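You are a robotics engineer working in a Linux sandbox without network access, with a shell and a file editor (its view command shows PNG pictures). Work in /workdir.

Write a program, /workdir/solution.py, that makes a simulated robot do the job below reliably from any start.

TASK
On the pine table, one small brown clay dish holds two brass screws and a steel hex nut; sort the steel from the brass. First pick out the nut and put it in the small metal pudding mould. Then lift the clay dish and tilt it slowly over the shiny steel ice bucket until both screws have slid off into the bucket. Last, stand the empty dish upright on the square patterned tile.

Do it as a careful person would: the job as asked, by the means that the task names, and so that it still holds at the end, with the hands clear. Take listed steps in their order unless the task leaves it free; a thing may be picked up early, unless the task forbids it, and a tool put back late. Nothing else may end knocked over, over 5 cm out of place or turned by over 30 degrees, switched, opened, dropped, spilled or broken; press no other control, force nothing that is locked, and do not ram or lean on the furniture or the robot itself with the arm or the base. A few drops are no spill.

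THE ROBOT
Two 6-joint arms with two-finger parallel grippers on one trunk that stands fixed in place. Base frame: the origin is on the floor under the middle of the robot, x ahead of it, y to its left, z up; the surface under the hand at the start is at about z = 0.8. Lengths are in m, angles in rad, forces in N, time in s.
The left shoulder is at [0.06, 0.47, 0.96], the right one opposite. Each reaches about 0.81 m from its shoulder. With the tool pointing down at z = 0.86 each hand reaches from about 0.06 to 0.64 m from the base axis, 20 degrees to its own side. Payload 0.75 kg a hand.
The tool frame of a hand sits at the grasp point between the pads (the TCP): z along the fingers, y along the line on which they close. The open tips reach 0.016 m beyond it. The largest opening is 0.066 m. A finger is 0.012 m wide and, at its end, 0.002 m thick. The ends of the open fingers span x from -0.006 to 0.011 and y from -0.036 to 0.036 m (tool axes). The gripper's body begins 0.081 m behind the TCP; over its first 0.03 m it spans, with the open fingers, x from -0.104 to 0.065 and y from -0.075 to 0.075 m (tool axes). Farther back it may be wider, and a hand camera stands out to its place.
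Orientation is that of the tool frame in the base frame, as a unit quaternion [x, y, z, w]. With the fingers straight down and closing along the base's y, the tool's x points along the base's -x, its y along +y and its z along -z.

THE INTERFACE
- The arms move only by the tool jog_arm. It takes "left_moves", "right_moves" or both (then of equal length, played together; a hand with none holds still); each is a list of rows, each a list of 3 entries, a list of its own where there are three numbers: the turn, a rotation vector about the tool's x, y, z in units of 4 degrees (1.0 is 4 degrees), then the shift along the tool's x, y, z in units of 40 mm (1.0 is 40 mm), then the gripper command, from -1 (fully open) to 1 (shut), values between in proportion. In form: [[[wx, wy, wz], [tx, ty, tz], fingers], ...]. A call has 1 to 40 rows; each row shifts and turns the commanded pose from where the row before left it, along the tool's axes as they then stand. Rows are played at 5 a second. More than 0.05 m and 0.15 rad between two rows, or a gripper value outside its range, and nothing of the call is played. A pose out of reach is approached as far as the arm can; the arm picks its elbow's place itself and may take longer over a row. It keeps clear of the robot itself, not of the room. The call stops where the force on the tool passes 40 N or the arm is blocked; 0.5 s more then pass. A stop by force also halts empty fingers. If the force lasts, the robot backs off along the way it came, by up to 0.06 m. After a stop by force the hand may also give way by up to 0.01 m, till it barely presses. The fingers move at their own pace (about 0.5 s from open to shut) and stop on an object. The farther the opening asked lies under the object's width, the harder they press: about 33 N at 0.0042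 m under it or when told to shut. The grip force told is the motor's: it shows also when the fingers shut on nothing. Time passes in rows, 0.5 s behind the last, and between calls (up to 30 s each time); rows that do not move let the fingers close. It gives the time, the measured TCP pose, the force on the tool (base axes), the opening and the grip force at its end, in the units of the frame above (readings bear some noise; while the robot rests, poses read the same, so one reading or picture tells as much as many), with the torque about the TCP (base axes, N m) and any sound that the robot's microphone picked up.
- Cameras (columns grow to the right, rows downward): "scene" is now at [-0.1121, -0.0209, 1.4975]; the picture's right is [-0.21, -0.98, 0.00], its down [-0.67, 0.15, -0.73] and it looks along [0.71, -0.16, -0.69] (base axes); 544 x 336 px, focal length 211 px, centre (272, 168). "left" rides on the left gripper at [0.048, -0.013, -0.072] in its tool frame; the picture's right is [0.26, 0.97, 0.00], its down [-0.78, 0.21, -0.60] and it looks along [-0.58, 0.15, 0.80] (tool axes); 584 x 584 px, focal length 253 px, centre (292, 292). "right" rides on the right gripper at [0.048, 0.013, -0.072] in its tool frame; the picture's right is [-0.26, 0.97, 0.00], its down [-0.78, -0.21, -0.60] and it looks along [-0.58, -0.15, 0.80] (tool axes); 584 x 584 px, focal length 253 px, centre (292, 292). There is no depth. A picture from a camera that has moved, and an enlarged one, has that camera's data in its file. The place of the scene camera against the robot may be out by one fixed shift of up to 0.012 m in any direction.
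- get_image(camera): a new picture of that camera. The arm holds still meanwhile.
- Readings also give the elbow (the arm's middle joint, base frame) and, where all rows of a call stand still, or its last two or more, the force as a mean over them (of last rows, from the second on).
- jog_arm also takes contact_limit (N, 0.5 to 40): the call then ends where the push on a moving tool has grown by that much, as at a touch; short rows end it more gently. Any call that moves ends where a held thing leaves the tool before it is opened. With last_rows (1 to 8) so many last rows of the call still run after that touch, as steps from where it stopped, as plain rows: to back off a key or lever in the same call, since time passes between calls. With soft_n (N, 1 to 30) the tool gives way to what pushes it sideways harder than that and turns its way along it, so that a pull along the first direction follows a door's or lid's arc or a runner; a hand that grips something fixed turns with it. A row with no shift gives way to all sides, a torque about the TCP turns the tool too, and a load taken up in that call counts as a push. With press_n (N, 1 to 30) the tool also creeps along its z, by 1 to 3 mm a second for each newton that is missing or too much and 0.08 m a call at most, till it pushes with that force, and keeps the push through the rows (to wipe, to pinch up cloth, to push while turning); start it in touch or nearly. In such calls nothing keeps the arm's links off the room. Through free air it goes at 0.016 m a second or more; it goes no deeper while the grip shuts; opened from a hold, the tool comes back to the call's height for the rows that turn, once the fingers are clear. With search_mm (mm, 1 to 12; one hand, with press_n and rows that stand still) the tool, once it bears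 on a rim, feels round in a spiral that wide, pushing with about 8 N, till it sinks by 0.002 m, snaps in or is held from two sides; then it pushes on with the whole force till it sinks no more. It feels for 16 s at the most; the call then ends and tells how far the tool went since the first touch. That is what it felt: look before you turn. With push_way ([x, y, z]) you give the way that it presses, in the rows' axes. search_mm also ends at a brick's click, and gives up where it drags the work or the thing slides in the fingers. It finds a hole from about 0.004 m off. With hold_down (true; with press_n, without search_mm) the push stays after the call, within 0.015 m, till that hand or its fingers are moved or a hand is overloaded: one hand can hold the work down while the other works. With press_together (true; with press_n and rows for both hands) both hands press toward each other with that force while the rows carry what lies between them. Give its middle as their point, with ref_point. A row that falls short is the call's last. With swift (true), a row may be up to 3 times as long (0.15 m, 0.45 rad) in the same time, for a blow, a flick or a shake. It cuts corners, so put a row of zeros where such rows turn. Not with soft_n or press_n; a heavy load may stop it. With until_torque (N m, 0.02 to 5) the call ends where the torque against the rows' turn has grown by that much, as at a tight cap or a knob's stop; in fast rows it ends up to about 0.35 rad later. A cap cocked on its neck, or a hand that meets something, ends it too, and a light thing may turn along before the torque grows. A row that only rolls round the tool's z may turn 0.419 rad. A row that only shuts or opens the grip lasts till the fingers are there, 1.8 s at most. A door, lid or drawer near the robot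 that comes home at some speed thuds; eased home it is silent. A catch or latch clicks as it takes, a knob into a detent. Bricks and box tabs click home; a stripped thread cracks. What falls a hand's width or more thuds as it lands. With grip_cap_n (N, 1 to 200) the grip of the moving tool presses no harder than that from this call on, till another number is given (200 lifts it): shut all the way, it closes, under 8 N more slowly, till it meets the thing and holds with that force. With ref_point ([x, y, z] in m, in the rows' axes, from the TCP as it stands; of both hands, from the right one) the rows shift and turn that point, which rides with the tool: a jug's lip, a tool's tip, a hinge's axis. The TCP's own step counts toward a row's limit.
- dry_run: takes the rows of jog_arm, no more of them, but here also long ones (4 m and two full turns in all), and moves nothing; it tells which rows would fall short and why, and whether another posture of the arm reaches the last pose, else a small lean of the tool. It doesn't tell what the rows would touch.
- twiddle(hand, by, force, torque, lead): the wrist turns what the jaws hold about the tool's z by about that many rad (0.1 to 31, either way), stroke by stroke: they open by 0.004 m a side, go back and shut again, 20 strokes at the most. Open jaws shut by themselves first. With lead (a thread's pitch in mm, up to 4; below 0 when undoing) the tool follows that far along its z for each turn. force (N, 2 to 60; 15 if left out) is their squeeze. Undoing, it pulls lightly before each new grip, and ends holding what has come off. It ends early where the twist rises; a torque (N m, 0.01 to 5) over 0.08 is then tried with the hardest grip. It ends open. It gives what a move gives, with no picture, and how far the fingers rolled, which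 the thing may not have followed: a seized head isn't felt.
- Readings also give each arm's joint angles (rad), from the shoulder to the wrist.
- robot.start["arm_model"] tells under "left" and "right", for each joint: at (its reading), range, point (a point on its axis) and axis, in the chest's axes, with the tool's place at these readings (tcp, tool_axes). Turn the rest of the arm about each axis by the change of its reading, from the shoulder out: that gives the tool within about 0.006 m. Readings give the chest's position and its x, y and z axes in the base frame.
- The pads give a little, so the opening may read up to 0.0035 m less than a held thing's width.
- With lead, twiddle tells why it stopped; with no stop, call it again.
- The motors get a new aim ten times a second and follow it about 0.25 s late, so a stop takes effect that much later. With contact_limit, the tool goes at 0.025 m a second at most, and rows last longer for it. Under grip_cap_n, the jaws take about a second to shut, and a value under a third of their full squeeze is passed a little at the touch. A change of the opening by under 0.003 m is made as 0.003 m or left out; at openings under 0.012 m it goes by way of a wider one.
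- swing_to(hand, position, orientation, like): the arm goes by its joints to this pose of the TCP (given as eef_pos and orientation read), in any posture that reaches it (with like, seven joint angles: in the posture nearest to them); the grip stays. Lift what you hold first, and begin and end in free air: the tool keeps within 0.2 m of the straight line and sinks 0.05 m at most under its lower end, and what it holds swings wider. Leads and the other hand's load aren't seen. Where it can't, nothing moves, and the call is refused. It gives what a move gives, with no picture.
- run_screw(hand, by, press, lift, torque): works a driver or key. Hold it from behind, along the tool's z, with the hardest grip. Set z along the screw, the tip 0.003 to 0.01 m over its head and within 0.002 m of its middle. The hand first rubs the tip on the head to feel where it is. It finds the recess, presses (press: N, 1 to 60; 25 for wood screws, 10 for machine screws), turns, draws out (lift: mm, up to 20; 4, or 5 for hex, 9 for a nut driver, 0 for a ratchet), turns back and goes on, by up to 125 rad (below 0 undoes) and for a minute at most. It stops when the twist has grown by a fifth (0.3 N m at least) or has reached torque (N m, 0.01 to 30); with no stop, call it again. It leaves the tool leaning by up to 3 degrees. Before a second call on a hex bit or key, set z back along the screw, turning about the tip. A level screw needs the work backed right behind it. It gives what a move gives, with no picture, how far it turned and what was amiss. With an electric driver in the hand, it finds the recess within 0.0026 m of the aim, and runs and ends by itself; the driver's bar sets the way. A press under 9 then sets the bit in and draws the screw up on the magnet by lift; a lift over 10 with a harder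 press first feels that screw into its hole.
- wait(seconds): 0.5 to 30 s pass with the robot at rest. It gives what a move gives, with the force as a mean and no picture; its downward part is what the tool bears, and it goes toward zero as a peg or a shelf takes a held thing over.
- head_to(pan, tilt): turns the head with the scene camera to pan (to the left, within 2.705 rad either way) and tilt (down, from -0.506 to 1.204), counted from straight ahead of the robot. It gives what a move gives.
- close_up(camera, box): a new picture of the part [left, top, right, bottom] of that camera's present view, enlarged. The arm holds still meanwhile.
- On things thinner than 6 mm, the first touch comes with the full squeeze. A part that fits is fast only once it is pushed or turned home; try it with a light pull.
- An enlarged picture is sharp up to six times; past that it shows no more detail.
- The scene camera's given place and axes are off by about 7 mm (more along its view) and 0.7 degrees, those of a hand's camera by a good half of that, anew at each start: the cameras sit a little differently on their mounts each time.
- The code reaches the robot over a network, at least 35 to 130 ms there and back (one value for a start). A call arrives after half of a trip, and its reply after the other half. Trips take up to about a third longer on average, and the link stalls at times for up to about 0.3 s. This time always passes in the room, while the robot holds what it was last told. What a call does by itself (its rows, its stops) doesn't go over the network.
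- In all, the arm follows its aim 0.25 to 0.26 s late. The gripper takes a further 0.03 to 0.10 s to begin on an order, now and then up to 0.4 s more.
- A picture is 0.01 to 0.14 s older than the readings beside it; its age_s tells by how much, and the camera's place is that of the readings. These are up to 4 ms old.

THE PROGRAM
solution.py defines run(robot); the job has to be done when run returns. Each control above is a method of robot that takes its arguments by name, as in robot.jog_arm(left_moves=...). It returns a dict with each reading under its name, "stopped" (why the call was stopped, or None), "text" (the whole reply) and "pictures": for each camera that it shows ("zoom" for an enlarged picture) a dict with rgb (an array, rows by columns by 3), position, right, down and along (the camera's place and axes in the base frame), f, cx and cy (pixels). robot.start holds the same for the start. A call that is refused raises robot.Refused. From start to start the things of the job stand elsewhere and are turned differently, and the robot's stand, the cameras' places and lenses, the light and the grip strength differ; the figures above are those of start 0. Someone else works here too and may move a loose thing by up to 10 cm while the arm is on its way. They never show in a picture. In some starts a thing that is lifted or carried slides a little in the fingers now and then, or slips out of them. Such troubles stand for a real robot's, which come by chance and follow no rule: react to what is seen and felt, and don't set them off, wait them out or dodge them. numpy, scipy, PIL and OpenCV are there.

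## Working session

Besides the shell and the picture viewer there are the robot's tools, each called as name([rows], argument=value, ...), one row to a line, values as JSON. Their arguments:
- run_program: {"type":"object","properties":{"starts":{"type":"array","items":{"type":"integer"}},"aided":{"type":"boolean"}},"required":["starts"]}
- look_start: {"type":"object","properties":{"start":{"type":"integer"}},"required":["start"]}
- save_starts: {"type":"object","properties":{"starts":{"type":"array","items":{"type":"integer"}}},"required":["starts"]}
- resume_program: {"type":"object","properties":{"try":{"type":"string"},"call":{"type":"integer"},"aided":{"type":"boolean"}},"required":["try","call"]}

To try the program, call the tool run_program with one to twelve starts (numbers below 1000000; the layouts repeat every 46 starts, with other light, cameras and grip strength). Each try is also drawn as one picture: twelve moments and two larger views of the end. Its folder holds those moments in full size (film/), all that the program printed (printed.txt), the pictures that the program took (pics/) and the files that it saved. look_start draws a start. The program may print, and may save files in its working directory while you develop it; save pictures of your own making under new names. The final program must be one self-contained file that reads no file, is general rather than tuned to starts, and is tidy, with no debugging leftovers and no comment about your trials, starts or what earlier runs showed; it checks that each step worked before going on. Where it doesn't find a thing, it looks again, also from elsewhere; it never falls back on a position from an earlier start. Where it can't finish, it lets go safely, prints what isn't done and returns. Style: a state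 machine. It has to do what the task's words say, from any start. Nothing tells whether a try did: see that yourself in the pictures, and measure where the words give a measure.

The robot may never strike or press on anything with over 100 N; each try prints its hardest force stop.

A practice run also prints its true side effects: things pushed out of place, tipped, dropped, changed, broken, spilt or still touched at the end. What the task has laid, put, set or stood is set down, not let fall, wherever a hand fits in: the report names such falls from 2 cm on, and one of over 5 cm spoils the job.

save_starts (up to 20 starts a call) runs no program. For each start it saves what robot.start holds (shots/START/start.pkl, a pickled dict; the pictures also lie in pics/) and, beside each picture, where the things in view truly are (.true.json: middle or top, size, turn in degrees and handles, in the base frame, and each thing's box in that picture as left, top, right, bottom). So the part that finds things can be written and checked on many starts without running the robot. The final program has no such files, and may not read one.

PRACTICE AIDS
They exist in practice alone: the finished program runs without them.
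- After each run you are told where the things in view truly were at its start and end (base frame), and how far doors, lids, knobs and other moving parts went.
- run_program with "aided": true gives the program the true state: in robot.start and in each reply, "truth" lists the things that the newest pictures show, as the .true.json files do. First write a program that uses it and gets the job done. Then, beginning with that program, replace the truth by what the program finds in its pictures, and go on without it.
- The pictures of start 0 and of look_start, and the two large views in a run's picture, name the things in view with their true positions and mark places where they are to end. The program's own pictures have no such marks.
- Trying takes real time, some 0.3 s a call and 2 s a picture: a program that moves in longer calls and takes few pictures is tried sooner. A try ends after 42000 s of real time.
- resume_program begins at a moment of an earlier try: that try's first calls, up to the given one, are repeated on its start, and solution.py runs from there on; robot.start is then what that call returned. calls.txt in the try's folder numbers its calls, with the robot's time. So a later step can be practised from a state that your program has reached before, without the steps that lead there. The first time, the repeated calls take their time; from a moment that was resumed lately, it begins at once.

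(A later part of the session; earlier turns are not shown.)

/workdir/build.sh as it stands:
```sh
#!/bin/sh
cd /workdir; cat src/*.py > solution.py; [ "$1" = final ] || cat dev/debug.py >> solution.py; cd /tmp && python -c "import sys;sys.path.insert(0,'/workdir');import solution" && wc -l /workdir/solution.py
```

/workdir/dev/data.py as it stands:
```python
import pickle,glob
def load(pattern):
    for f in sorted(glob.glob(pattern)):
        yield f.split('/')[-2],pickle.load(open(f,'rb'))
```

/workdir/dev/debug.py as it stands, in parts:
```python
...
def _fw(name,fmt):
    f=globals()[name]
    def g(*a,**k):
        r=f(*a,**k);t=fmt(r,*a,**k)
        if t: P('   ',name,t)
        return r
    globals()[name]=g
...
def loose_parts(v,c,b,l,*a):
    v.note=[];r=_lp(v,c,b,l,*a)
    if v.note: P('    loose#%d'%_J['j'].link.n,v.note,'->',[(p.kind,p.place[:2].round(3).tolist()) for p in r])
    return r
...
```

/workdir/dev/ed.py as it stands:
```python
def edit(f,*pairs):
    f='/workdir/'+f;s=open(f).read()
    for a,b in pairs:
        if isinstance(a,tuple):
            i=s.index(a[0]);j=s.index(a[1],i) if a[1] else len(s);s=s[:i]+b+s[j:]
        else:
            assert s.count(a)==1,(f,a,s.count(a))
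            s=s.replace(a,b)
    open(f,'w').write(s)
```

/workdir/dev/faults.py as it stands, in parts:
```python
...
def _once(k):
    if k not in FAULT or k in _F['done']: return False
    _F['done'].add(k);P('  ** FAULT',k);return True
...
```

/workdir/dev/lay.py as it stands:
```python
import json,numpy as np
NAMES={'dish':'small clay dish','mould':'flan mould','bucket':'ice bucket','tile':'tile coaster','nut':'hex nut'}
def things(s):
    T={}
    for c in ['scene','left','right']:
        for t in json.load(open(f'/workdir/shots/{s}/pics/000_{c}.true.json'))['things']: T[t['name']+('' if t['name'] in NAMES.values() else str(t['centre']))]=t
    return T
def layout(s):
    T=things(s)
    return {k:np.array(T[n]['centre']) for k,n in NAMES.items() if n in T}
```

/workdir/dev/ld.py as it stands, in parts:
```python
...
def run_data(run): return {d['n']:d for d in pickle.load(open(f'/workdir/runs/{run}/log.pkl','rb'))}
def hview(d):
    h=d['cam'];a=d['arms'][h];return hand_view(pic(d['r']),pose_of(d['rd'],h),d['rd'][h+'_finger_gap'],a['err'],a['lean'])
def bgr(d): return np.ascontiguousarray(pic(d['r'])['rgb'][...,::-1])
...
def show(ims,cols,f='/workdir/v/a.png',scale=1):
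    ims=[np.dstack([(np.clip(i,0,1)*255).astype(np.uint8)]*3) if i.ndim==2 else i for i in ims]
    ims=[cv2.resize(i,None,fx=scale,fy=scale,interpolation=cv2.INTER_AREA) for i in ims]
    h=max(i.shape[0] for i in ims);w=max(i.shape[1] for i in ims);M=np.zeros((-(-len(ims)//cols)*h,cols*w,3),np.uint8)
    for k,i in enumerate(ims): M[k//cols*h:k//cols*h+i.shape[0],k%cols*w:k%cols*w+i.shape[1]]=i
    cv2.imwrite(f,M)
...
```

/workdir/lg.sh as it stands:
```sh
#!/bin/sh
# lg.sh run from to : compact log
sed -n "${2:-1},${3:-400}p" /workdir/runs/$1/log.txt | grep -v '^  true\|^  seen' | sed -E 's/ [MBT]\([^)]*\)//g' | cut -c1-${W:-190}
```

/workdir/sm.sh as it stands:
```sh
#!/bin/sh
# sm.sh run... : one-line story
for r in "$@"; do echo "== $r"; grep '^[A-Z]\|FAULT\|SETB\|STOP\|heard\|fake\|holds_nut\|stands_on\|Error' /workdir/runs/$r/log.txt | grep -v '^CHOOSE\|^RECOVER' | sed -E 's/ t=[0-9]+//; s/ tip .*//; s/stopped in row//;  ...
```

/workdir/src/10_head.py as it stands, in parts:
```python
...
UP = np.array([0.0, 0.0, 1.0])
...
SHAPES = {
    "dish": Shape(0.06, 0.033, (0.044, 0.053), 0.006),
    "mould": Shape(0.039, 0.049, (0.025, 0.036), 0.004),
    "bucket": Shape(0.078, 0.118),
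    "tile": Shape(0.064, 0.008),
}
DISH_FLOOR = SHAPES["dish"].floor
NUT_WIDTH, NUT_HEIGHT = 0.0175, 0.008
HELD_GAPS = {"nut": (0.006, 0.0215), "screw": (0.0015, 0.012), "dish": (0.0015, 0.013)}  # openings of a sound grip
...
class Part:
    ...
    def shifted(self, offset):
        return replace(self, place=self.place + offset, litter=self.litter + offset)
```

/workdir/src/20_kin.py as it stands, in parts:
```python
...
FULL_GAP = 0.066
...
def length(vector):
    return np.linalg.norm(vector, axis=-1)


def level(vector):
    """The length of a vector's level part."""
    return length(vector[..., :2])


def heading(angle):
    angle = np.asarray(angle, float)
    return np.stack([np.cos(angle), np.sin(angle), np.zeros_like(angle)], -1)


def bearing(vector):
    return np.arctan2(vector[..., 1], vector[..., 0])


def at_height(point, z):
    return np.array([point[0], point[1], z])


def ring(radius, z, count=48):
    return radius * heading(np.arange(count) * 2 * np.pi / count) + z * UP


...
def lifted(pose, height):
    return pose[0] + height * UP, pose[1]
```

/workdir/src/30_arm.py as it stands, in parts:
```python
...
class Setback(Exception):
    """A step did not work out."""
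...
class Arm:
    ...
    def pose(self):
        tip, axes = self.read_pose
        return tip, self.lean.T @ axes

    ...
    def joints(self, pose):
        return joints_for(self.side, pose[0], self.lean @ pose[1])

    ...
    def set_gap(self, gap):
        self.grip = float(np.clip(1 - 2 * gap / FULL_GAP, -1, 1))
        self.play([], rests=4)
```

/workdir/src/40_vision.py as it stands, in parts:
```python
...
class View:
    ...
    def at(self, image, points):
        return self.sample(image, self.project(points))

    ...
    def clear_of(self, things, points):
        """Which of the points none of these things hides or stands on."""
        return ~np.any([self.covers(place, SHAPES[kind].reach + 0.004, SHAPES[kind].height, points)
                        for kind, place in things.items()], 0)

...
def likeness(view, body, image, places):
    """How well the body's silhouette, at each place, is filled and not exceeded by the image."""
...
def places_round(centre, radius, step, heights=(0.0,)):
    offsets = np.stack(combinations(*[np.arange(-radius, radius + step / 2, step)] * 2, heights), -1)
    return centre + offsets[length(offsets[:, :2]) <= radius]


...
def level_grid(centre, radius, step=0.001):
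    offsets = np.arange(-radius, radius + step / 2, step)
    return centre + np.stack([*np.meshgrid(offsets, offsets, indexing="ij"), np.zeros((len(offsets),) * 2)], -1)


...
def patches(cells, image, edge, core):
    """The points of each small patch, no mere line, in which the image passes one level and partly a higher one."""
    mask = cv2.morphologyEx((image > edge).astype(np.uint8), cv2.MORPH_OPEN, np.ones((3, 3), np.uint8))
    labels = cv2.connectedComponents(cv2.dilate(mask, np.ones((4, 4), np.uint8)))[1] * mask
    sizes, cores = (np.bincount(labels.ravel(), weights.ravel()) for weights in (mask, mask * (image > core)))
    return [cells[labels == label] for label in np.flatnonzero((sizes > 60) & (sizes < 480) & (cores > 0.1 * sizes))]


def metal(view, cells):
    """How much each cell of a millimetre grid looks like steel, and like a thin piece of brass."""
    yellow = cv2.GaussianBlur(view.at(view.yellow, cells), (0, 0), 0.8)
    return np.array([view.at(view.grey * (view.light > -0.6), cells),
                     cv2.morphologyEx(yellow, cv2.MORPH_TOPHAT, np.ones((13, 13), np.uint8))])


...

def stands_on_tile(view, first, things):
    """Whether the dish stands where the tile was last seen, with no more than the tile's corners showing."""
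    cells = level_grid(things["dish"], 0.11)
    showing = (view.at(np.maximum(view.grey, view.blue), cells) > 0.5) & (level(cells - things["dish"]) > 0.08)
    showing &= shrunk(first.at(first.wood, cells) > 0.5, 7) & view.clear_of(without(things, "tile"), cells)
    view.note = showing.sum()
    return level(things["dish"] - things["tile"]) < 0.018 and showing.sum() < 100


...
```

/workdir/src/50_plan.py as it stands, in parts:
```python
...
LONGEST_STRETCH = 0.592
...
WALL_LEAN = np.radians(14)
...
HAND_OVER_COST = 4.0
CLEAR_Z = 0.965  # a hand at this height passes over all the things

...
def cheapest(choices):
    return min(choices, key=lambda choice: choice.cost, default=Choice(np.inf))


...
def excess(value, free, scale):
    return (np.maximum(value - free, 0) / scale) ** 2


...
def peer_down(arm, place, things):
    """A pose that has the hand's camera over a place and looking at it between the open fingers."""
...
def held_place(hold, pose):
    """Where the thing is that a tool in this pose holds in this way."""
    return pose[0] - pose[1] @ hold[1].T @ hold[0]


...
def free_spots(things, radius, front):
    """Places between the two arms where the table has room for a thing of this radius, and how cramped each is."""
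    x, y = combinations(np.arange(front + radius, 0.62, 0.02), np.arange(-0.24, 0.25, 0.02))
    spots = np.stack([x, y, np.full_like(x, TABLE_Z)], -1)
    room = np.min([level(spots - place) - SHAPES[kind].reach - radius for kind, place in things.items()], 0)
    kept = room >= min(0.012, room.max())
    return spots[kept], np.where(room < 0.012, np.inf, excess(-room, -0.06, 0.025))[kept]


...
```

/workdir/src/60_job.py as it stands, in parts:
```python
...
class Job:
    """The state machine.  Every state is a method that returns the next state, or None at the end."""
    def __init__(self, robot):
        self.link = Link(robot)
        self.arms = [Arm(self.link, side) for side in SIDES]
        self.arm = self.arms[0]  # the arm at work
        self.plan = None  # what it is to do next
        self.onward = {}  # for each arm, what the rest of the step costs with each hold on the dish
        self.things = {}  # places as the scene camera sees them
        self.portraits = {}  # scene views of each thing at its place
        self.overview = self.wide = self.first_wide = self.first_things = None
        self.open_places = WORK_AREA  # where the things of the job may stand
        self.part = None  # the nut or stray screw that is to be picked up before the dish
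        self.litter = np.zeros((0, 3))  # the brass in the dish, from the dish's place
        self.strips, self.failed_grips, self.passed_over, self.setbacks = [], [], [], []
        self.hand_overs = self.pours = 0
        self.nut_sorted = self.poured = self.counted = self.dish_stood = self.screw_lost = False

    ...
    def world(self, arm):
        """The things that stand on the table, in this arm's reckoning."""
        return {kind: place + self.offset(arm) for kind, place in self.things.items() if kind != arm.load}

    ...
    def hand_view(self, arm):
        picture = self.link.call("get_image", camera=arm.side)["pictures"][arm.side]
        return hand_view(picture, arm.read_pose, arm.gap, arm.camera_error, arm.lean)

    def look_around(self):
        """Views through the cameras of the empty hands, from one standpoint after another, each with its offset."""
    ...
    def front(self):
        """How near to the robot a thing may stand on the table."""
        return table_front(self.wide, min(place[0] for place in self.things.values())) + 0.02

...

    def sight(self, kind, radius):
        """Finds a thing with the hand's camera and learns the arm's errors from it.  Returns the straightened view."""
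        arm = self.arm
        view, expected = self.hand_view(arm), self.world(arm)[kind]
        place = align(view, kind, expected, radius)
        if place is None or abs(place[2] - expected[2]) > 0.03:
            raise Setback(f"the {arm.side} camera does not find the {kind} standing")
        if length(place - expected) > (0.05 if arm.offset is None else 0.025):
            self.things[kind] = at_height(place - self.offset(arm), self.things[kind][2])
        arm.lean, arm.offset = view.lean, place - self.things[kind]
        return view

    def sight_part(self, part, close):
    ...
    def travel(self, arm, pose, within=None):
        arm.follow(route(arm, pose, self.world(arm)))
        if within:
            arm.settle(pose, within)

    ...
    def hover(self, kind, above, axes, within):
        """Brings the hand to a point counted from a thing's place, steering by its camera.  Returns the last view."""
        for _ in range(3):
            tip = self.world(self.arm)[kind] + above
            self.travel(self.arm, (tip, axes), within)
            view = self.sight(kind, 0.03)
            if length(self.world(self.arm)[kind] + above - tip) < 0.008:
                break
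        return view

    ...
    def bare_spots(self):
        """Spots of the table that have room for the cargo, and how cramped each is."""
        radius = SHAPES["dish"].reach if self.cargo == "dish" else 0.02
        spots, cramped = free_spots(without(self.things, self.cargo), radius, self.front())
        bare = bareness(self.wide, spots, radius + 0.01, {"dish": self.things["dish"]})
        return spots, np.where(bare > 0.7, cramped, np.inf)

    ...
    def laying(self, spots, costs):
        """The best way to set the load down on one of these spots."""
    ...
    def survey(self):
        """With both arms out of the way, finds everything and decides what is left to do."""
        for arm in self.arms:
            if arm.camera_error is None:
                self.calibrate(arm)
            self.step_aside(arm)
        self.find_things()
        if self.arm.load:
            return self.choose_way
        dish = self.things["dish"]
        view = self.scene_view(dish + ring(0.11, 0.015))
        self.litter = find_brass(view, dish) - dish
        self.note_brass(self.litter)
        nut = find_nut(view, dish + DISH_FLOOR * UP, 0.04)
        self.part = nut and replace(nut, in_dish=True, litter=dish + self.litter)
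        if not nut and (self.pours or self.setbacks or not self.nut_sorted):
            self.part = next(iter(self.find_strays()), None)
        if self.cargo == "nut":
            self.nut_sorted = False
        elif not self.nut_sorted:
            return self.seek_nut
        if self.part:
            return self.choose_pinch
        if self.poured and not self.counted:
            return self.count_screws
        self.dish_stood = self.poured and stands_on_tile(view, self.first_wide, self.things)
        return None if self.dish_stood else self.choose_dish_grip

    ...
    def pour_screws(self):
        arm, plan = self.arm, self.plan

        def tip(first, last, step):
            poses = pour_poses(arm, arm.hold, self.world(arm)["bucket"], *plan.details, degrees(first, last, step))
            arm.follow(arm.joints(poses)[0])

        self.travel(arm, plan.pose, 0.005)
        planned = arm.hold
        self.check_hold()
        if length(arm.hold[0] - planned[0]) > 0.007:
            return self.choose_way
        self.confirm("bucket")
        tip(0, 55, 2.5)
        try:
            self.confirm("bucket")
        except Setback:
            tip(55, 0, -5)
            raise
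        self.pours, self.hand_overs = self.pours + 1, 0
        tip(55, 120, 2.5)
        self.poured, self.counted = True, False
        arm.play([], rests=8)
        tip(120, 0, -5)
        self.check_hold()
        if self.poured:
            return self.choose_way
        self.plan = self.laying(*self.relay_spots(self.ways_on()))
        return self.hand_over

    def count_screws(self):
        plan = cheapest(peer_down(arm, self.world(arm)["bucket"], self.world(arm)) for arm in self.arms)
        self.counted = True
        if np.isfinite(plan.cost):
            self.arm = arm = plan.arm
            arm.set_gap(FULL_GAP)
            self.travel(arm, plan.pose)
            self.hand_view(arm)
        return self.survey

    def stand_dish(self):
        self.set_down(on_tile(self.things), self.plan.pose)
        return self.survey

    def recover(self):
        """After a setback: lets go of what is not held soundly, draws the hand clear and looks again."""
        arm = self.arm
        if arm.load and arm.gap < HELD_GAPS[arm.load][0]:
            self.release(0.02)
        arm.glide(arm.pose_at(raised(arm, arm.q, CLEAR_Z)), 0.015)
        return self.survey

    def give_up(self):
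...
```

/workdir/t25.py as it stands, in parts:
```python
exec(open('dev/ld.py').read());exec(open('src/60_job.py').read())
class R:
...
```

```bash
cd /workdir && cat > e.py <<'E'
exec(open('dev/ed.py').read())
edit('src/40_vision.py',('''def stands_on_tile(''','''def count_in_bucket(view, bucket):
    """How many screws, reckoned by the area that they cover, show as thin dark marks on the bucket's bright floor."""
    places = places_round(bucket + BUCKET_FLOOR * UP, 0.035, 0.002)
    brightness = np.exp(view.light) * view.grey
    floor = places[np.argmax(likeness(view, ring(0.042, 0.0, 16), brightness, places))]
    cells = level_grid(floor, 0.05)
    marks = cv2.morphologyEx(view.at(view.light, cells), cv2.MORPH_BLACKHAT, np.ones((11, 11), np.uint8))
    marks *= (level(cells - floor) < 0.038) & (view.at(view.seen, cells) > 0.99)
    view.note = floor, marks
    return (marks > 0.35).sum() / SCREW_AREA


def stands_on_tile('''))
edit('src/10_head.py',('DISH_FLOOR = SHAPES["dish"].floor\n','DISH_FLOOR, BUCKET_FLOOR = SHAPES["dish"].floor, 0.006\nSCREW_AREA = 170  # square millimetres\n'))
E
python e.py; cat > t44.py <<'E'
exec(open('dev/ld.py').read())
import glob
ims=[]
for f in sorted(sum([glob.glob(f'runs/{a}_*') for a in sys.argv[1:]],[])):
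    run=f.split('/')[1];D=run_data(run)
    for n,d in D.items():
        if d['state']=='count_screws':
            off=[o for o in [d['arms'][d['cam']]['offset']]+[a['offset'] for a in d['arms'].values()] if o is not None][0]
            v=hview(d);b=d['things']['bucket']+off;c=count_in_bucket(v,b);fl,m=v.note
            cells=level_grid(fl,0.05);im=np.dstack([v.at(bgr(d)[...,k].astype(np.float32),cells) for k in range(3)]).astype(np.uint8)
            print(run,'%.2f'%c,((fl-b)*1e3).round(),[(m>t).sum() for t in (0.2,0.35,0.5,0.7)])
            ims.append(cv2.resize(np.hstack([im,np.dstack([(m>0.35)*255]*3).astype(np.uint8)]),None,fx=1.5,fy=1.5))
show(ims,4)
E
python t44.py 026
```

```text
026_start168 3.08 [-7.  9.  6.] [np.int64(785), np.int64(524), np.int64(396), np.int64(295)]
026_start184 1.79 [-1.  1.  6.] [np.int64(527), np.int64(304), np.int64(201), np.int64(115)]
026_start197 1.74 [-13.   3.   6.] [np.int64(520), np.int64(295), np.int64(214), np.int64(124)]
026_start199 1.63 [-1.  7.  6.] [np.int64(440), np.int64(277), np.int64(218), np.int64(164)]
026_start207 1.97 [-1.  1.  6.] [np.int64(470), np.int64(335), np.int64(292), np.int64(245)]
026_start211 1.73 [-3.  1.  6.] [np.int64(380), np.int64(294), np.int64(222), np.int64(133)]
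026_start220 2.05 [-3. -1.  6.] [np.int64(605), np.int64(349), np.int64(246), np.int64(132)]
```

View /workdir/v/a.png

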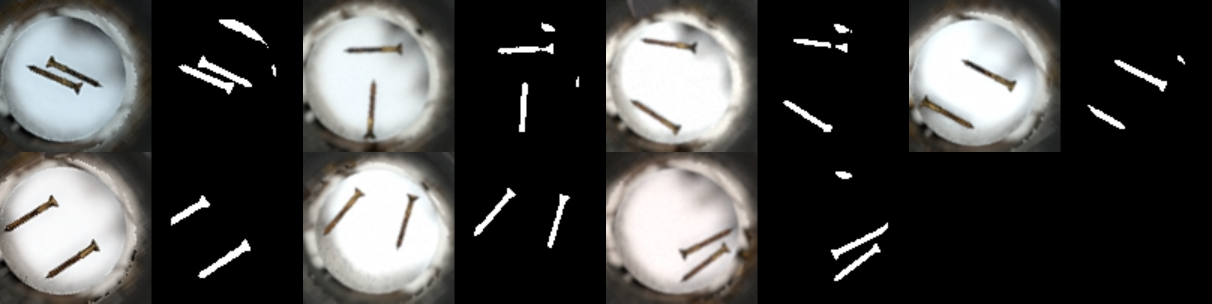

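```bash
cd /workdir && cat > e.py <<'E'
exec(open('dev/ed.py').read())
edit('src/40_vision.py',(('def count_in_bucket','def stands_on_tile'),'''def screws_in(view, bucket):
    """How many screws, reckoned by their area, show as thin dark brass marks on the bucket's bright floor."""
    places = places_round(bucket + BUCKET_FLOOR * UP, 0.035, 0.002)
    floor = places[np.argmax(likeness(view, ring(0.042, 0.0, 16), np.exp(view.light) * view.grey, places))]
    cells = level_grid(floor, 0.05)
    dark = cv2.morphologyEx(view.at(view.light, cells), cv2.MORPH_BLACKHAT, np.ones((13, 13), np.uint8))
    marks = (dark > 0.3) & (metal(view, cells)[1] > 0.07) & (level(cells - floor) < 0.04)
    view.note = floor, marks
    return marks.sum() / SCREW_AREA


'''))
E
python e.py; sed -i 's/count_in_bucket/screws_in/; s/,\[(m>t).sum() for t in (0.2,0.35,0.5,0.7)\]/,m.sum()/' t44.py; python t44.py 026
```

```text
026_start168 1.64 [-7.  9.  6.] 279
026_start184 1.00 [-1.  1.  6.] 170
026_start197 1.04 [-13.   3.   6.] 177
026_start199 1.33 [-1.  7.  6.] 226
026_start207 1.95 [-1.  1.  6.] 332
026_start211 1.49 [-3.  1.  6.] 253
026_start220 1.28 [-3. -1.  6.] 218
```

View /workdir/v/a.png

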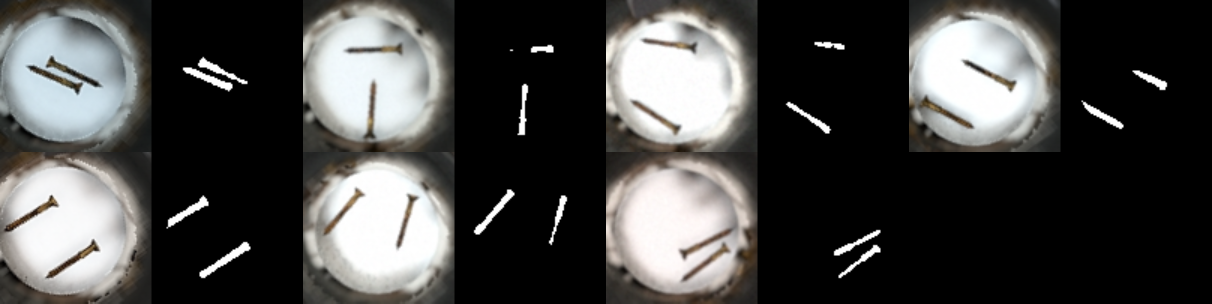

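```bash
cd /workdir && cat > e.py <<'E'
exec(open('dev/ed.py').read())
edit('src/40_vision.py',(('def screws_in','def stands_on_tile'),'''def screws_in(view, bucket):
    """How many screws show, as thin dark marks that are partly brass, on the bucket's bright floor."""
    places = places_round(bucket + BUCKET_FLOOR * UP, 0.035, 0.002)
    floor = places[np.argmax(likeness(view, ring(0.042, 0.0, 16), np.exp(view.light) * view.grey, places))]
    cells = level_grid(floor, 0.05)
    dark = cv2.morphologyEx(view.at(view.light, cells), cv2.MORPH_BLACKHAT, np.ones((11, 11), np.uint8)) > 0.25
    marks = (dark & (level(cells - floor) < 0.039)) * (1 + (metal(view, cells)[1] > 0.07))
    view.note = floor, marks, [len(points) for points in patches(cells, marks, 0, 1)]
    return sum(1 + (len(points) > 1.5 * SCREW_AREA) for points in patches(cells, marks, 0, 1))


'''))
E
python e.py; sed -i 's/fl,m=v.note/fl,m,z=v.note/; s/,m.sum()/,z/; s/(m>0.35)\*255/m*127/' t44.py; python t44.py 026 025
```

```text
025_start138 2.00 [-7. -3.  6.] [404]
025_start151 3.00 [-13. -15.   6.] [223, 230, 90]
025_start161 2.00 [-3.  5.  6.] [167, 107]
025_start175 2.00 [ -1. -15.   6.] [99, 117]
025_start183 3.00 [-11. -13.   6.] [455, 185]
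026_start168 2.00 [-7.  9.  6.] [372]
026_start184 2.00 [-1.  1.  6.] [162, 144]
026_start197 2.00 [-13.   3.   6.] [138, 169]
026_start199 2.00 [-1.  7.  6.] [180, 124]
026_start207 2.00 [-1.  1.  6.] [159, 207]
026_start211 2.00 [-3.  1.  6.] [192, 156]
026_start220 2.00 [-3. -1.  6.] [385]
```

View /workdir/v/a.png

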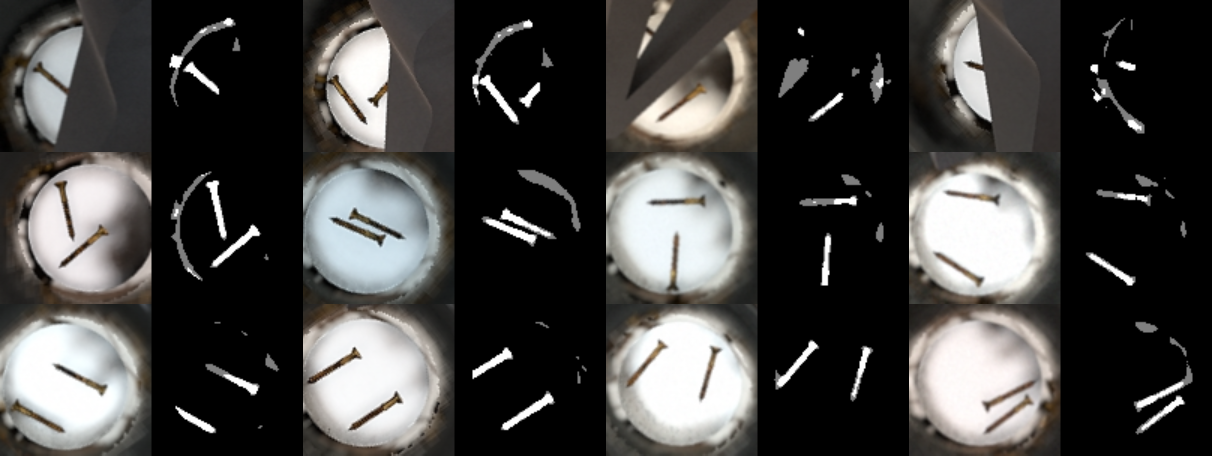

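```bash
cd /workdir && cat > e.py <<'E'
exec(open('dev/ed.py').read())
edit('src/60_job.py',
(('    def count_screws(self):','    def stand_dish'),'''    def count_screws(self):
        """Looks into the bucket.  If a screw is missing there, the hands' cameras look for it on the table."""
        plan = cheapest(peer_down(arm, self.world(arm)["bucket"], self.world(arm)) for arm in self.arms)
        self.counts_due -= 1
        if not np.isfinite(plan.cost):
            raise Setback("no hand can look into the bucket")
        self.arm = arm = plan.arm
        arm.set_gap(FULL_GAP)
        self.travel(arm, plan.pose)
        self.screw_lost = screws_in(self.hand_view(arm), self.world(arm)["bucket"]) < 2
        if not self.screw_lost:
            self.counts_due = 0
        for view, offset in self.look_around() if self.counts_due else []:
            cells = level_grid(self.things["bucket"] + offset + 0.003 * UP, 0.2)
            bare = view.clear_of({kind: place + offset for kind, place in self.things.items()}, cells)
            for part in [part.shifted(-offset) for part in loose_parts(view, cells, bare, 0.18)]:
                if part.kind == "screw" and level(self.open_places - part.place).min() < 0.01:
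                    self.part = part
                    return self.choose_pinch
        return self.survey

'''),
('self.poured, self.counted = True, False','self.poured, self.counts_due = True, 2'),
('if self.poured and not self.counted:','if self.poured and self.counts_due:'),
('''        self.hand_overs = self.pours = 0
        self.nut_sorted = self.poured = self.counted = self.dish_stood''','''        self.hand_overs = self.pours = self.counts_due = 0
        self.nut_sorted = self.poured = self.dish_stood'''),
('''    def sight(self, kind, radius):
        """Finds a thing with the hand's camera and learns the arm's errors from it.  Returns the straightened view."""
''','''    def sight(self, kind, radius):
        """Finds a thing with the hand's camera and learns the arm's errors from it.  Returns the straightened view."""
'''),
('''            self.things[kind] = at_height(place - self.offset(arm), self.things[kind][2])
''','''            self.things[kind] = at_height(place - self.offset(arm), self.things[kind][2])
            if length(place - expected) > radius:
                raise Setback(f"the {kind} is not where it was")
'''),
('''            tip = self.world(self.arm)[kind] + above
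''','''            tip = self.world(self.arm)[kind] + above
            if self.arm.joints((tip, axes))[1] > LONGEST_STRETCH + 0.009:
                raise Setback(f"the {kind} is beyond the {self.arm.side} arm's reach")
'''),
('''        self.travel(arm, plan.pose, 0.005)
        planned''','''        if held_place(arm.hold, arm.pose)[0] - arm.offset[0] < self.front() + EDGE_ROOM:
            inland = self.laying(*self.bare_spots())
            if np.isfinite(inland.cost):
                self.travel(arm, lifted(inland.pose, 0.025))
        self.travel(arm, plan.pose, 0.005)
        planned'''),
)
edit('src/50_plan.py',
('''CLEAR_Z = 0.965''','''EDGE_ROOM = 0.08  # a thing's middle is best kept this much farther in than it could just stand
CLEAR_Z = 0.965'''),
('''    return spots[kept], np.where(room < 0.012, np.inf, excess(-room, -0.06, 0.025))[kept]
''','''    cramped = excess(-room, -0.06, 0.025) + excess(front + EDGE_ROOM + 0.02 - x, 0, 0.022)
    return spots[kept], np.where(room < 0.012, np.inf, cramped)[kept]
'''))
E
python e.py; ./build.sh; cat dev/faults.py; cat t25.py
```

```text
1808 /workdir/solution.py

# ---- injected faults (development only)
_F={'done':set()}
def _once(k):
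    if k not in FAULT or k in _F['done']: return False
    _F['done'].add(k);P('  ** FAULT',k);return True
_ps=Job.pour_screws
def pour_screws(j):
    arm=j.arm
    if _once('miss'):
        spots,c=free_spots(without(j.things,'dish'),0.085,j.front());w=without(j.world(arm),'dish')
        best=None
        for i in np.argsort(c+level(spots-j.things['bucket'])*5)[:40]:
            fake=spots[i]+arm.offset-0.06*UP;plan=pour(arm,arm.hold,{**w,'bucket':fake})
            if np.isfinite(plan.cost): best=plan;break
        if best is None: return _ps(j)
        P('   fake',fake,plan.cost);j.travel(arm,plan.pose)
        for a,b,s in ((0,120,4),(120,0,-8)): arm.follow(arm.joints(pour_poses(arm,arm.hold,fake,*plan.details,degrees(a,b,s)))[0])
        j.pours+=1;j.poured=True;j.hand_overs=0;return j.choose_way
    for k,t in (('drop0',0),('drop40',40),('drop70',70)):
        if _once(k):
            j.travel(arm,j.plan.pose,0.005)
            if t: arm.follow(arm.joints(pour_poses(arm,arm.hold,j.world(arm)['bucket'],*j.plan.details,degrees(0,t,2.5)))[0])
            arm.set_gap(0.02);arm.set_gap(0)
    if _once('quit'):
        j.travel(arm,j.plan.pose,0.005);j.setbacks+=['x']*20;raise Setback('quit')
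    return _ps(j)
Job.pour_screws=pour_screws
_pp=Job.put_part
def put_part(j):
    arm=j.arm
    if _once('nutdrop'):
        spots,c=free_spots(j.things,0.04,j.front());s=spots[np.argmin(c+level(spots-j.things['mould'])*8+j.spot_costs(arm,arm.hold,spots))]
        j.travel(arm,lifted(best_pose(arm,*stand_costs(arm,arm.hold,s+arm.offset,j.world(arm))).pose,0.07));arm.set_gap(0.03);arm.set_gap(0)
    if _once('nutin'):
        j.travel(arm,lifted(j.plan.pose,0.05),0.003);arm.set_gap(0.03);arm.set_gap(0)
    if _once('quitnut'):
        j.setbacks+=['x']*20;raise Setback('quit')
    return _pp(j)
Job.put_part=put_part
_sd=Job.stand_dish
def stand_dish(j):
    if _once('offtile'):
        d=np.array([0.016,0.018,0]);j.set_down(on_tile(j.things)+d,(j.plan.pose[0]+d,j.plan.pose[1]));return j.survey
    return _sd(j)
Job.stand_dish=stand_dish
_fn=find_nut
def find_nut(v,*a):
    if v.tip is None and _once('blind'): return None
    return _fn(v,*a)
_se=Job.search
def search(j,kind,g):
    if kind=='mould' and _once('nomould'): return False
    return _se(j,kind,g)
Job.search=search
exec(open('dev/ld.py').read());exec(open('src/60_job.py').read())
class R:
    def __init__(s,st): s.start=st
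class A(Arm):
    fake=None
    @property
    def pose(s): return s.fake or s.read_pose
Arm=A
def sim(s,seed):
    st=pickle.load(open(f'shots/{s}/start.pkl','rb'));j=Job(R(st));l=layout(s)
    j.things={k:at_height(l[k],0.8) for k in SHAPES};j.wide=View(st['pictures']['scene']);o=''
    old=dict(j.things)
    if seed:
        g=np.random.default_rng(seed*100+s);k=list(SHAPES)[g.integers(4)]
        for _ in range(50):
            p=j.things[k]+g.uniform(.04,.1)*heading(g.uniform(0,7))
            if min(level(p-q)-SHAPES[k].reach-SHAPES[m].reach for m,q in j.things.items() if m!=k)>0.01 and p[0]>min(q[0]-SHAPES[m].reach for m,q in old.items())+SHAPES[k].reach-0.02: o+='%s%s '%(k,((p-j.things[k])[:2]*100).round().astype(int));j.things[k]=p;break
    global bareness
    bareness=lambda v,sp,*a:np.ones(len(sp))
    d=j.things['dish'];lit=np.vstack([[-0.008,0.023+t,0.006] for t in np.linspace(-.02,.02,11)]+[[-0.001,-0.02+t,0.006] for t in np.linspace(-.02,.02,11)])
    j.litter=lit;j.part=Part('nut',d+[0.011,0,0.006],1.05,True,lit+d);j.check_hold=lambda:None
    for a in j.arms: a.offset=np.zeros(3)
    tm=0;worst=0
    try:
      for _ in range(9):
        (j.choose_dish_grip if j.nut_sorted else j.choose_pinch)();a=j.arm;a.fake=j.plan.pose;a.load=j.cargo
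        a.hold=facing(a.pose[0]-j.things['dish'],a.pose[1]) if j.nut_sorted else (a.pose[0]-j.part.place,a.pose[1])
        o+='| %s %s %.1f '%(a.side[0],j.cargo,j.plan.cost)
        while a.load:
            t0=time.time();n=j.choose_way().__name__;tm=max(tm,time.time()-t0);o+='%s %.1f '%(n[:4],j.plan.cost)
            if not np.isfinite(j.plan.cost): raise Setback('inf')
            a.fake=j.plan.pose
            if n=='hand_over':
                j.hand_overs+=1;a.load=None
                if j.cargo=='nut': j.part=Part('nut',j.plan.details,0.)
                else: j.things['dish']=j.plan.details
            elif n=='put_part': j.part=None;j.nut_sorted=True;o+='h%.0f '%((j.plan.pose[0][2]-0.804)*1e3);a.load=None;j.hand_overs=0
            elif n=='pour_screws': j.poured=True;j.hand_overs=0;j.litter=lit[:0]
            else: return o+'(%.1fs)'%tm
    except Setback as e: return o+'FAIL '+str(e)
    return o+'FAIL loop'
if __name__=='__main__':
  for s in eval(sys.argv[2]):
    r=sim(s,int(sys.argv[1]))
    print(s,r,flush=True)
```

```bash
cd /workdir && cat > e.py <<'E'
exec(open('dev/ed.py').read())
edit('src/50_plan.py',
("EDGE_ROOM = 0.08  # a thing's middle is best kept this much farther in than it could just stand","EDGE_ROOM = 0.1  # a load is best kept this far in from the table's front"),
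("excess(front + EDGE_ROOM + 0.02 - x, 0, 0.022)","excess(front + EDGE_ROOM, x, 0.022)"))
edit('src/60_job.py',("< self.front() + EDGE_ROOM:","< self.front() + 0.75 * EDGE_ROOM:"))
edit('t25.py',("j.hand_overs+=1;a.load=None","j.hand_overs+=1;a.load=None;o+='@%.0f '%((j.plan.details[0]-j.front())*100)"))
E
python e.py; ./build.sh; (python t25.py 0 'range(0,46,3)' > a0.txt & python t25.py 0 'range(1,46,3)' > a1.txt & python t25.py 0 'range(2,46,3)' > a2.txt; wait); sort -n a0.txt a1.txt a2.txt | sed -E 's/put_ [0-9.]+ h[0-9]+ //; s/\([0-9.]+s\)//' | cut -c1-170
```

```text
1808 /workdir/solution.py
0 | r nut 2.6 | r dish 8.8 pour 2.7 stan 0.0 
1 | l nut 6.8 | l dish 2.9 pour 0.3 hand 4.3 @12 | r dish 0.0 stan 0.0 
2 | r nut 6.2 | l dish 4.9 pour 0.3 hand 4.4 @10 | r dish 0.0 stan 0.0 
3 | l nut 3.6 | l dish 0.3 pour 0.0 hand 4.1 @10 | r dish 0.0 stan 0.0 
4 | l nut 2.6 | l dish 0.3 pour 0.0 stan 0.0 
5 | l nut 3.7 | l dish 0.5 pour 0.2 hand 4.5 @10 | r dish 0.1 stan 0.0 
6 | r nut 5.1 | l dish 3.1 pour 0.2 hand 6.2 @8 | r dish 0.0 stan 0.0 
7 | l nut 7.0 | l dish 2.6 pour 0.2 hand 4.2 @10 | r dish 0.0 stan 0.0 
8 | l nut 5.1 | l dish 1.1 pour 0.8 hand 4.1 @14 | r dish 0.0 stan 0.0 
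9 | l nut 4.6 | l dish 1.2 pour 0.7 hand 4.2 @12 | r dish 0.0 stan 0.0 
10 | l nut 3.5 | l dish 0.3 pour 0.3 stan 0.0 
11 | l nut 4.4 | l dish 0.5 pour 0.5 stan 0.3 
12 | l nut 5.0 | l dish 0.6 pour 0.4 hand 4.1 @12 | r dish 0.0 stan 0.0 
13 | r nut 6.9 | r dish 16.3 hand 12.0 @8 | l dish 2.3 pour 2.1 hand 15.9 @6 | r dish 3.6 stan 0.0 
14 | r nut 3.7 | l dish 3.5 pour 0.6 hand 5.2 @10 | r dish 0.0 stan 0.0 
15 | r nut 7.8 | l dish 5.0 pour 0.3 hand 4.2 @14 | r dish 0.0 stan 0.0 
16 | r nut 8.2 hand 7.5 @8 | l nut 2.5 | l dish 3.6 pour 0.4 hand 4.1 @10 | r dish 0.0 stan 0.0 
17 | l nut 6.3 | l dish 2.2 pour 0.2 hand 4.1 @12 | r dish 0.0 stan 0.0 
18 | l nut 4.9 | l dish 1.0 pour 0.9 stan 0.5 
19 | l nut 5.5 | l dish 1.4 pour 0.5 hand 4.1 @10 | r dish 0.0 stan 0.0 
20 | r nut 4.8 | l dish 0.7 pour 0.4 hand 5.2 @10 | r dish 0.0 stan 0.0 
21 | l nut 4.5 | l dish 0.7 pour 0.4 hand 5.6 @10 | r dish 0.0 stan 0.0 
22 | l nut 4.4 | l dish 0.9 pour 0.6 hand 7.5 @12 | l dish 3.4 stan 1.4 
23 | r nut 2.6 | r dish 7.5 pour 2.2 stan 0.1 
24 | r nut 4.2 | l dish 0.9 pour 0.4 hand 4.8 @12 | r dish 0.0 stan 0.0 
25 | l nut 5.8 | l dish 1.2 pour 0.8 hand 4.6 @18 | r dish 0.2 stan 0.0 
26 | l nut 4.1 | l dish 0.9 pour 0.7 hand 8.8 @10 | l dish 4.6 stan 1.2 
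27 | r nut 8.6 hand 8.3 @10 | l nut 4.1 | r dish 10.6 hand 10.7 @10 | l dish 6.6 pour 1.0 hand 4.7 @10 | r dish 0.0 stan 0.0 
28 | l nut 5.2 | l dish 1.2 pour 0.8 hand 4.1 @10 | r dish 0.0 stan 0.0 
29 | r nut 4.3 | l dish 4.4 pour 0.0 hand 4.5 @12 | r dish 0.0 stan 0.0 
30 | r nut 5.7 | l dish 7.7 pour 0.6 hand 5.2 @10 | r dish 0.0 stan 0.0 
31 | l nut 4.6 | l dish 0.8 pour 0.6 hand 4.2 @10 | r dish 0.0 stan 0.0 
32 | l nut 7.0 | l dish 3.2 pour 0.5 hand 4.2 @10 | r dish 0.0 stan 0.0 
33 | l nut 3.4 | l dish 0.3 pour 0.0 hand 4.4 @10 | r dish 0.1 stan 0.0 
34 | l nut 3.7 | l dish 0.9 pour 0.9 stan 0.8 
35 | l nut 4.9 | l dish 1.0 pour 0.8 hand 4.2 @12 | r dish 0.0 stan 0.0 
36 | r nut 10.3 hand 8.0 @8 | l nut 2.5 | l dish 4.7 pour 0.3 hand 4.2 @12 | r dish 0.0 stan 0.0 
37 | l nut 6.3 | l dish 3.2 pour 0.6 stan 2.7 
38 | l nut 4.0 | l dish 0.5 pour 0.5 stan 6.8 
39 | r nut 3.8 | l dish 2.6 pour 0.5 hand 5.0 @16 | r dish 0.0 stan 0.0 
40 | l nut 5.2 | l dish 1.7 pour 1.3 hand 5.4 @10 | r dish 1.0 stan 0.0 
41 | l nut 7.1 | l dish 3.6 pour 0.9 hand 4.8 @10 | r dish 0.4 stan 0.0 
42 | l nut 4.5 | l dish 0.9 pour 0.6 hand 7.1 @8 | r dish 1.9 stan 0.0 
43 | l nut 6.6 | l dish 2.1 pour 0.7 hand 5.8 @14 | r dish 0.0 stan 0.0 
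44 | l nut 4.9 | l dish 1.3 pour 1.1 hand 6.4 @10 | r dish 0.4 stan 0.0 
45 | l nut 6.5 | l dish 2.3 pour 0.2 hand 4.1 @10 | r dish 0.0 stan 0.0 
```

```bash
cd /workdir && sed -i 's/j.pours+=1;j.poured=True;/j.pours+=1;j.poured=True;j.counts_due=2;/' dev/faults.py && cat >> dev/faults.py <<'E'
_fs=Job.find_strays
def find_strays(j):
    r=_fs(j)
    return [] if 'hidden' in FAULT and j.counts_due==2 else r
Job.find_strays=find_strays
_rg=rim_grip
def rim_grip(arm,things,litter,onward,like=None):
    r=_rg(arm,things,litter,onward,like)
    if like is not None and _once('shallow'): r.pose=(r.pose[0]+0.013*(UP+np.tan(WALL_LEAN)*heading(bearing(r.pose[0]-things['dish']))),r.pose[1])
    return r
E
cat >> dev/debug.py <<'E'
_fw('screws_in',lambda r,v,b:'%s %s'%(r,v.note[2]))
E
sed -i 's/holds_nut\\|/holds_nut\\|screws_in\\|/' sm.sh; cat fb.sh; ./fb.sh shallow miss hidden
```

```text
#!/bin/sh
cd /workdir; ./build.sh >/dev/null; echo "FAULT='$*'.split()" >> solution.py; cat dev/faults.py >> solution.py; cd /tmp && python -c "import sys;sys.path.insert(0,'/workdir');import solution"
```

run_program(starts=[186,193,214], aided=true)

```text
start 186: the program ran to its end; ended at 708 s after 618 calls; force stops 0; side effects: none; picture: runs/027_start186/film.png
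truly, at the start (base frame, m): hex nut middle [0.531, -0.077, 0.81], turned 93.0 degrees; flan mould middle [0.38, 0.095, 0.824], turned -55.0 degrees; small clay dish middle [0.52, -0.077, 0.817], turned 90.0 degrees; ice bucket middle [0.56, 0.093, 0.859], turned 90.0 degrees; brass screw middle [0.519, -0.097, 0.81], turned 96.0 degrees; tile coaster middle [0.492, -0.223, 0.804], turned -91.0 degrees
truly, at the end (base frame, m): flan mould middle [0.379, 0.096, 0.824], turned -53.0 degrees; small clay dish middle [0.488, -0.217, 0.825], turned -1.0 degrees; ice bucket middle [0.503, 0.095, 0.859], turned 92.0 degrees; brass screw middle [0.531, 0.1, 0.808], turned -74.0 degrees; brass screw middle [0.492, 0.078, 0.808], turned -156.0 degrees; tile coaster middle [0.492, -0.223, 0.804], turned -91.0 degrees
['the bucket is not where it was', 'the right camera does not find the screw', 'the screw or the dish is out of reach', 'the dish slipped from the fingers']

start 193: the program ran to its end; ended at 325 s after 283 calls; force stops 0; side effects: ice bucket tipped; ice bucket was pushed out of place; picture: runs/027_start193/film.png
truly, at the start (base frame, m): hex nut middle [0.531, 0.016, 0.81], turned 93.0 degrees; flan mould middle [0.4, 0.151, 0.824], turned -81.0 degrees; small clay dish middle [0.52, 0.016, 0.817], turned 90.0 degrees; ice bucket middle [0.559, 0.204, 0.859], turned 82.0 degrees; brass screw middle [0.512, 0.039, 0.81], turned 89.0 degrees; brass screw middle [0.519, -0.004, 0.81], turned 96.0 degrees; tile coaster middle [0.524, -0.172, 0.804], turned 7.0 degrees
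truly, at the end (base frame, m): flan mould middle [0.4, 0.151, 0.824], turned -81.0 degrees; small clay dish middle [0.54, 0.237, 0.817], turned 135.0 degrees; ice bucket middle [0.369, 0.577, 0.85], turned -43.0 degrees; brass screw middle [0.588, 0.126, 0.804], turned 177.0 degrees; brass screw middle [0.54, 0.139, 0.804], turned -49.0 degrees; tile coaster middle [0.524, -0.172, 0.804], turned 7.0 degrees
truly, parts that move: almond cracker lever turns from 0 (shut) to 80 (open) degrees: -0 at the start, -0 to -0 on the way, -0 at the end
Not done: the screws are not both in the bucket; the dish is not on the tile
Setbacks: the bucket is not where it was; the dish slipped from the fingers; the left arm is blocked; the bucket is not where it was; the bucket is not to be found; the bucket is not to be found; the bucket is not to be found; the bucket is not to be found; the bucket is not to be found; the bucket is not to be found; the bucket is not where it was

start 214: the program ran to its end; ended at 764 s after 648 calls; force stops 0; side effects: none; picture: runs/027_start214/film.png
truly, at the start (base frame, m): hex nut middle [0.581, -0.06, 0.81], turned 93.0 degrees; flan mould middle [0.39, 0.063, 0.824], turned 178.0 degrees; small clay dish middle [0.57, -0.06, 0.817], turned 90.0 degrees; ice bucket middle [0.61, 0.11, 0.859], turned 90.0 degrees; brass screw middle [0.569, -0.08, 0.81], turned 96.0 degrees; tile coaster middle [0.55, -0.215, 0.804], turned 56.0 degrees
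truly, at the end (base frame, m): hex nut middle [0.396, 0.074, 0.808], turned 123.0 degrees; flan mould middle [0.393, 0.067, 0.824], turned 176.0 degrees; small clay dish middle [0.551, -0.212, 0.825], turned 28.0 degrees; ice bucket middle [0.554, 0.199, 0.859], turned 90.0 degrees; brass screw middle [0.535, 0.19, 0.807], turned 158.0 degrees; brass screw middle [0.562, 0.184, 0.807], turned -76.0 degrees; tile coaster middle [0.55, -0.215, 0.804], turned 56.0 degrees
['the bucket is not where it was', 'there is no grip on the screw', 'the dish slipped from the fingers', 'the dish slipped from the fingers']
```

```bash
cd /workdir && W=1300 ./sm.sh 027_start193 027_start186; W=200 ./lg.sh 027_start193 28 100
```

```text
== 027_start193
SURVEY #0|PICK_PART #17|PUT_PART #35| holds_nut True 2451 0.68|SURVEY #51|PICK_DISH #58| !! pick_dish : the bucket is not where it was|SURVEY #64|PICK_DISH #76| ** FAULT shallow|HAND_OVER #95|SURVEY #109|PICK_DISH #121| STOP 139 9 (left hand): the held thing left the tool| !! glide : the dish slipped from the fingers|SURVEY #142|PICK_DISH #154| ** FAULT miss| fake [0.562 0.082 0.741] 1.9074641190453843| STOP 173 4 (left hand): the arm was blocked (forearm on something outside)| STOP 174 4 (left hand): the arm was blocked (forearm on something outside)| STOP 175 5 (left hand): the arm was blocked (forearm on something outside)| STOP 176 7 (left hand): the arm was blocked (forearm on something outside)|SURVEY #177|POUR_SCREWS #183| !! pour_screws : the bucket is not where it was|SURVEY #188| !! find_things : the bucket is not to be found|SURVEY #201| !! find_things : the bucket is not to be found|SURVEY #214| !! find_things : the bucket is not to be found|SURVEY #227| !! find_things : the bucket is not to be found|SURVEY #240| !! find_things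 : the bucket is not to be found|GIVE_UP #252|SURVEY #253| !! find_things : the bucket is not to be found|END True False False ['the bucket is not where it was', 'the dish slipped from the fingers', 'the left arm is blocked', 'the bucket is not 

== 027_start186
SURVEY #0|PICK_PART #17|PUT_PART #37| holds_nut True 1887 1.31|SURVEY #54|PICK_DISH #61| ** FAULT shallow|HAND_OVER #78|SURVEY #90|PICK_DISH #97| ** FAULT miss| fake [ 0.418 -0.07 0.742] 2.270216346100312| 114 ['heard: thud']|HAND_OVER #116|SURVEY #127|COUNT_SCREWS #139| screws_in 0 []|PICK_PART #152| !! pick_part : the bucket is not where it was|SURVEY #158|PICK_PART #170| !! pick_part : the right camera does not find the screw|SURVEY #181|PICK_PART #193|PUT_PART #220|SURVEY #236|PICK_DISH #248|POUR_SCREWS #265| 271 ['heard: thud']|HAND_OVER #275|SURVEY #287|COUNT_SCREWS #299| screws_in 1 [168]| !! choose_pinch : the screw or the dish is out of reach|SURVEY #313|COUNT_SCREWS #324| screws_in 1 [118]|SURVEY #327| stands_on_tile False 0 [-79.7 164.2 -0. ]|PICK_DISH #339|STAND_DISH #358|SURVEY #370|PICK_PART #384|PUT_PART #405|SURVEY #419|PICK_DISH #433|HAND_OVER #449|SURVEY #461|PICK_DISH #473|POUR_SCREWS #490| STOP 491 7 (left hand): the held thing left the tool| !! pour_screws : the dish slipped from the fingers|SURVEY #494|PICK_DISH #506|POUR_SCREWS #524| 531 ['heard: thud']|HAND_OVER #535|SURVEY #547|COUNT_SCREWS #559| screws_in 2 [167, 174]|SURVEY #562| stands_on_tile False 0 [-79.2 161.7 -0. ]|PICK_DISH #574|STAND_DISH #592|SURVEY #604| stands_on_tile True 0 [-3.3 3.7 8. ]|EN

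  sight#44 mould off [ 2.7 -3.2 -0.8] lean [2.6 1.2] [1. 1. 1. 1.]
  glide#47 miss [-0.2 -0.9 -0. ] F [2.2, -1.5, 5.4]
  gap#48 0.022 -> 0.0221 0.0 tip [0.408 0.15  0.819]
  gap#49 0.000 -> 0.0000 19.3 tip [0.409 0.151 0.82 ]
  sight#51 mould off [ 3.3 -2.9 -0.1] lean [2.7 1.2] [1. 1. 1. 1.]
    holds_nut True 2451 0.68
SURVEY #51 t=53 left
    find_nut None [0.02]
CHOOSE_DISH_GRIP #58 t=57 left
  plan pick_dish left cost 1.6 tilt 17 stretch 0.556
PICK_DISH #58 t=57 left
  gap#59 0.026 -> 0.0260 0.1 tip [0.298 0.474 1.149]
  look#63 bucket [-15.7  72.3]
    resemblance bucket -0.03 14449
    resemblance bucket nan 688
  !! SETBACK in pick_dish : the bucket is not where it was
RECOVER #63 t=66 left
SURVEY #64 t=68 left
    find_nut None [0.02]
CHOOSE_DISH_GRIP #76 t=74 left
  plan pick_dish left cost 1.2 tilt 23 stretch 0.544
PICK_DISH #76 t=74 left
  gap#77 0.026 -> 0.0260 0.0 tip [0.299 0.472 1.15 ]
  sight#83 dish off [-2.2  1.7  0.1] lean [2.6 1.9] [1. 1. 1. 1.]
  ** FAULT shallow
  sight#89 dish off [-2.5  3.1  0.4] lean [2.6 1.7] [1. 1. 1. 1.]
  sight#91 dish off [-3.   2.5 -0. ] lean [2.6 1.8] [1. 1. 1. 1.]
  glide#92 miss [ 0.8 -0.5  0.1] F [-15.4, 14.7, 2.2]
  gap#93 0.000 -> 0.0041 26.0 tip [0.473 0.043 0.824]
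CHOOSE_WAY #94 t=100 left
  hold#95 poured False [50.1 -0.  23.7] up in tool [-0.18  0.26 -0.95] gap 0.0041 N(0.393,0.154,0.808 t0) D(0.517,0.016,0.846 t1) S(0.509,0.039,0.839 t1) S(0.516,-0.003,0.839 t1)
  plan hand_over left cost 4.9 tilt 18 stretch 0.529
HAND_OVER #95 t=100 left
  look#98 bucket None
    resemblance bucket 0.91 14907
  load#100 off [-3.   2.5 -0. ] was [-3.   2.5 -0. ] N(0.393,0.154,0.808 t0) D(0.517,0.035,0.857 t0) S(0.508,0.058,0.850 t0) S(0.517,0.016,0.850 t0)
  gap#108 0.020 -> 0.0202 0.0 tip [0.469 0.058 0.823]
SURVEY #109 t=116 left
    find_nut None [0.03]
CHOOSE_DISH_GRIP #121 t=121 left
  plan pick_dish left cost 0.6 tilt 14 stretch 0.539
PICK_DISH #121 t=121 left
  gap#122 0.026 -> 0.0262 0.0 tip [0.297 0.473 1.147]
  look#126 bucket None
    resemblance bucket 0.94 16380
    resemblance bucket 0.98 14890
  sight#128 dish off [-0.3  3.   3.2] lean [2.6 0.9] [1. 1. 1. 1.]
  sight#130 dish off [-0.5  2.7  1.5] lean [2.5 1.2] [1. 1. 1. 1.]
  sight#136 dish off [-0.7  1.9  1.4] lean [2.9 1.5] [0.97 0.97 0.97 0.97]
  glide#137 miss [1.1 0.1 2. ] F [-16.4, 15.2, 3.8]
  gap#138 0.000 -> 0.0071 25.9 tip [0.482 0.074 0.814]
    STOP 139 stopped in row 9 (left hand): the held thing left the tool; the commanded pose is now the measured one
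  !! SETBACK in glide : the dish slipped from the fingers
RECOVER #139 t=149 left
  gap#140 0.020 -> 0.0200 0.1 tip [0.482 0.074 0.848]
SURVEY #142 t=155 left
    find_nut None [0.03]
CHOOSE_DISH_GRIP #154 t=161 left
  plan pick_dish left cost 0.7 tilt 14 stretch 0.544
PICK_DISH #154 t=161 left
  gap#155 0.026 -> 0.0260 0.1 tip [0.297 0.474 1.147]
  look#159 bucket None
    resemblance bucket 0.94 16238
    resemblance bucket 1.00 16637
  sight#161 dish off [-0.4  3.3  3.2] lean [2.5 0.9] [1.   1.   0.99 0.99]
```

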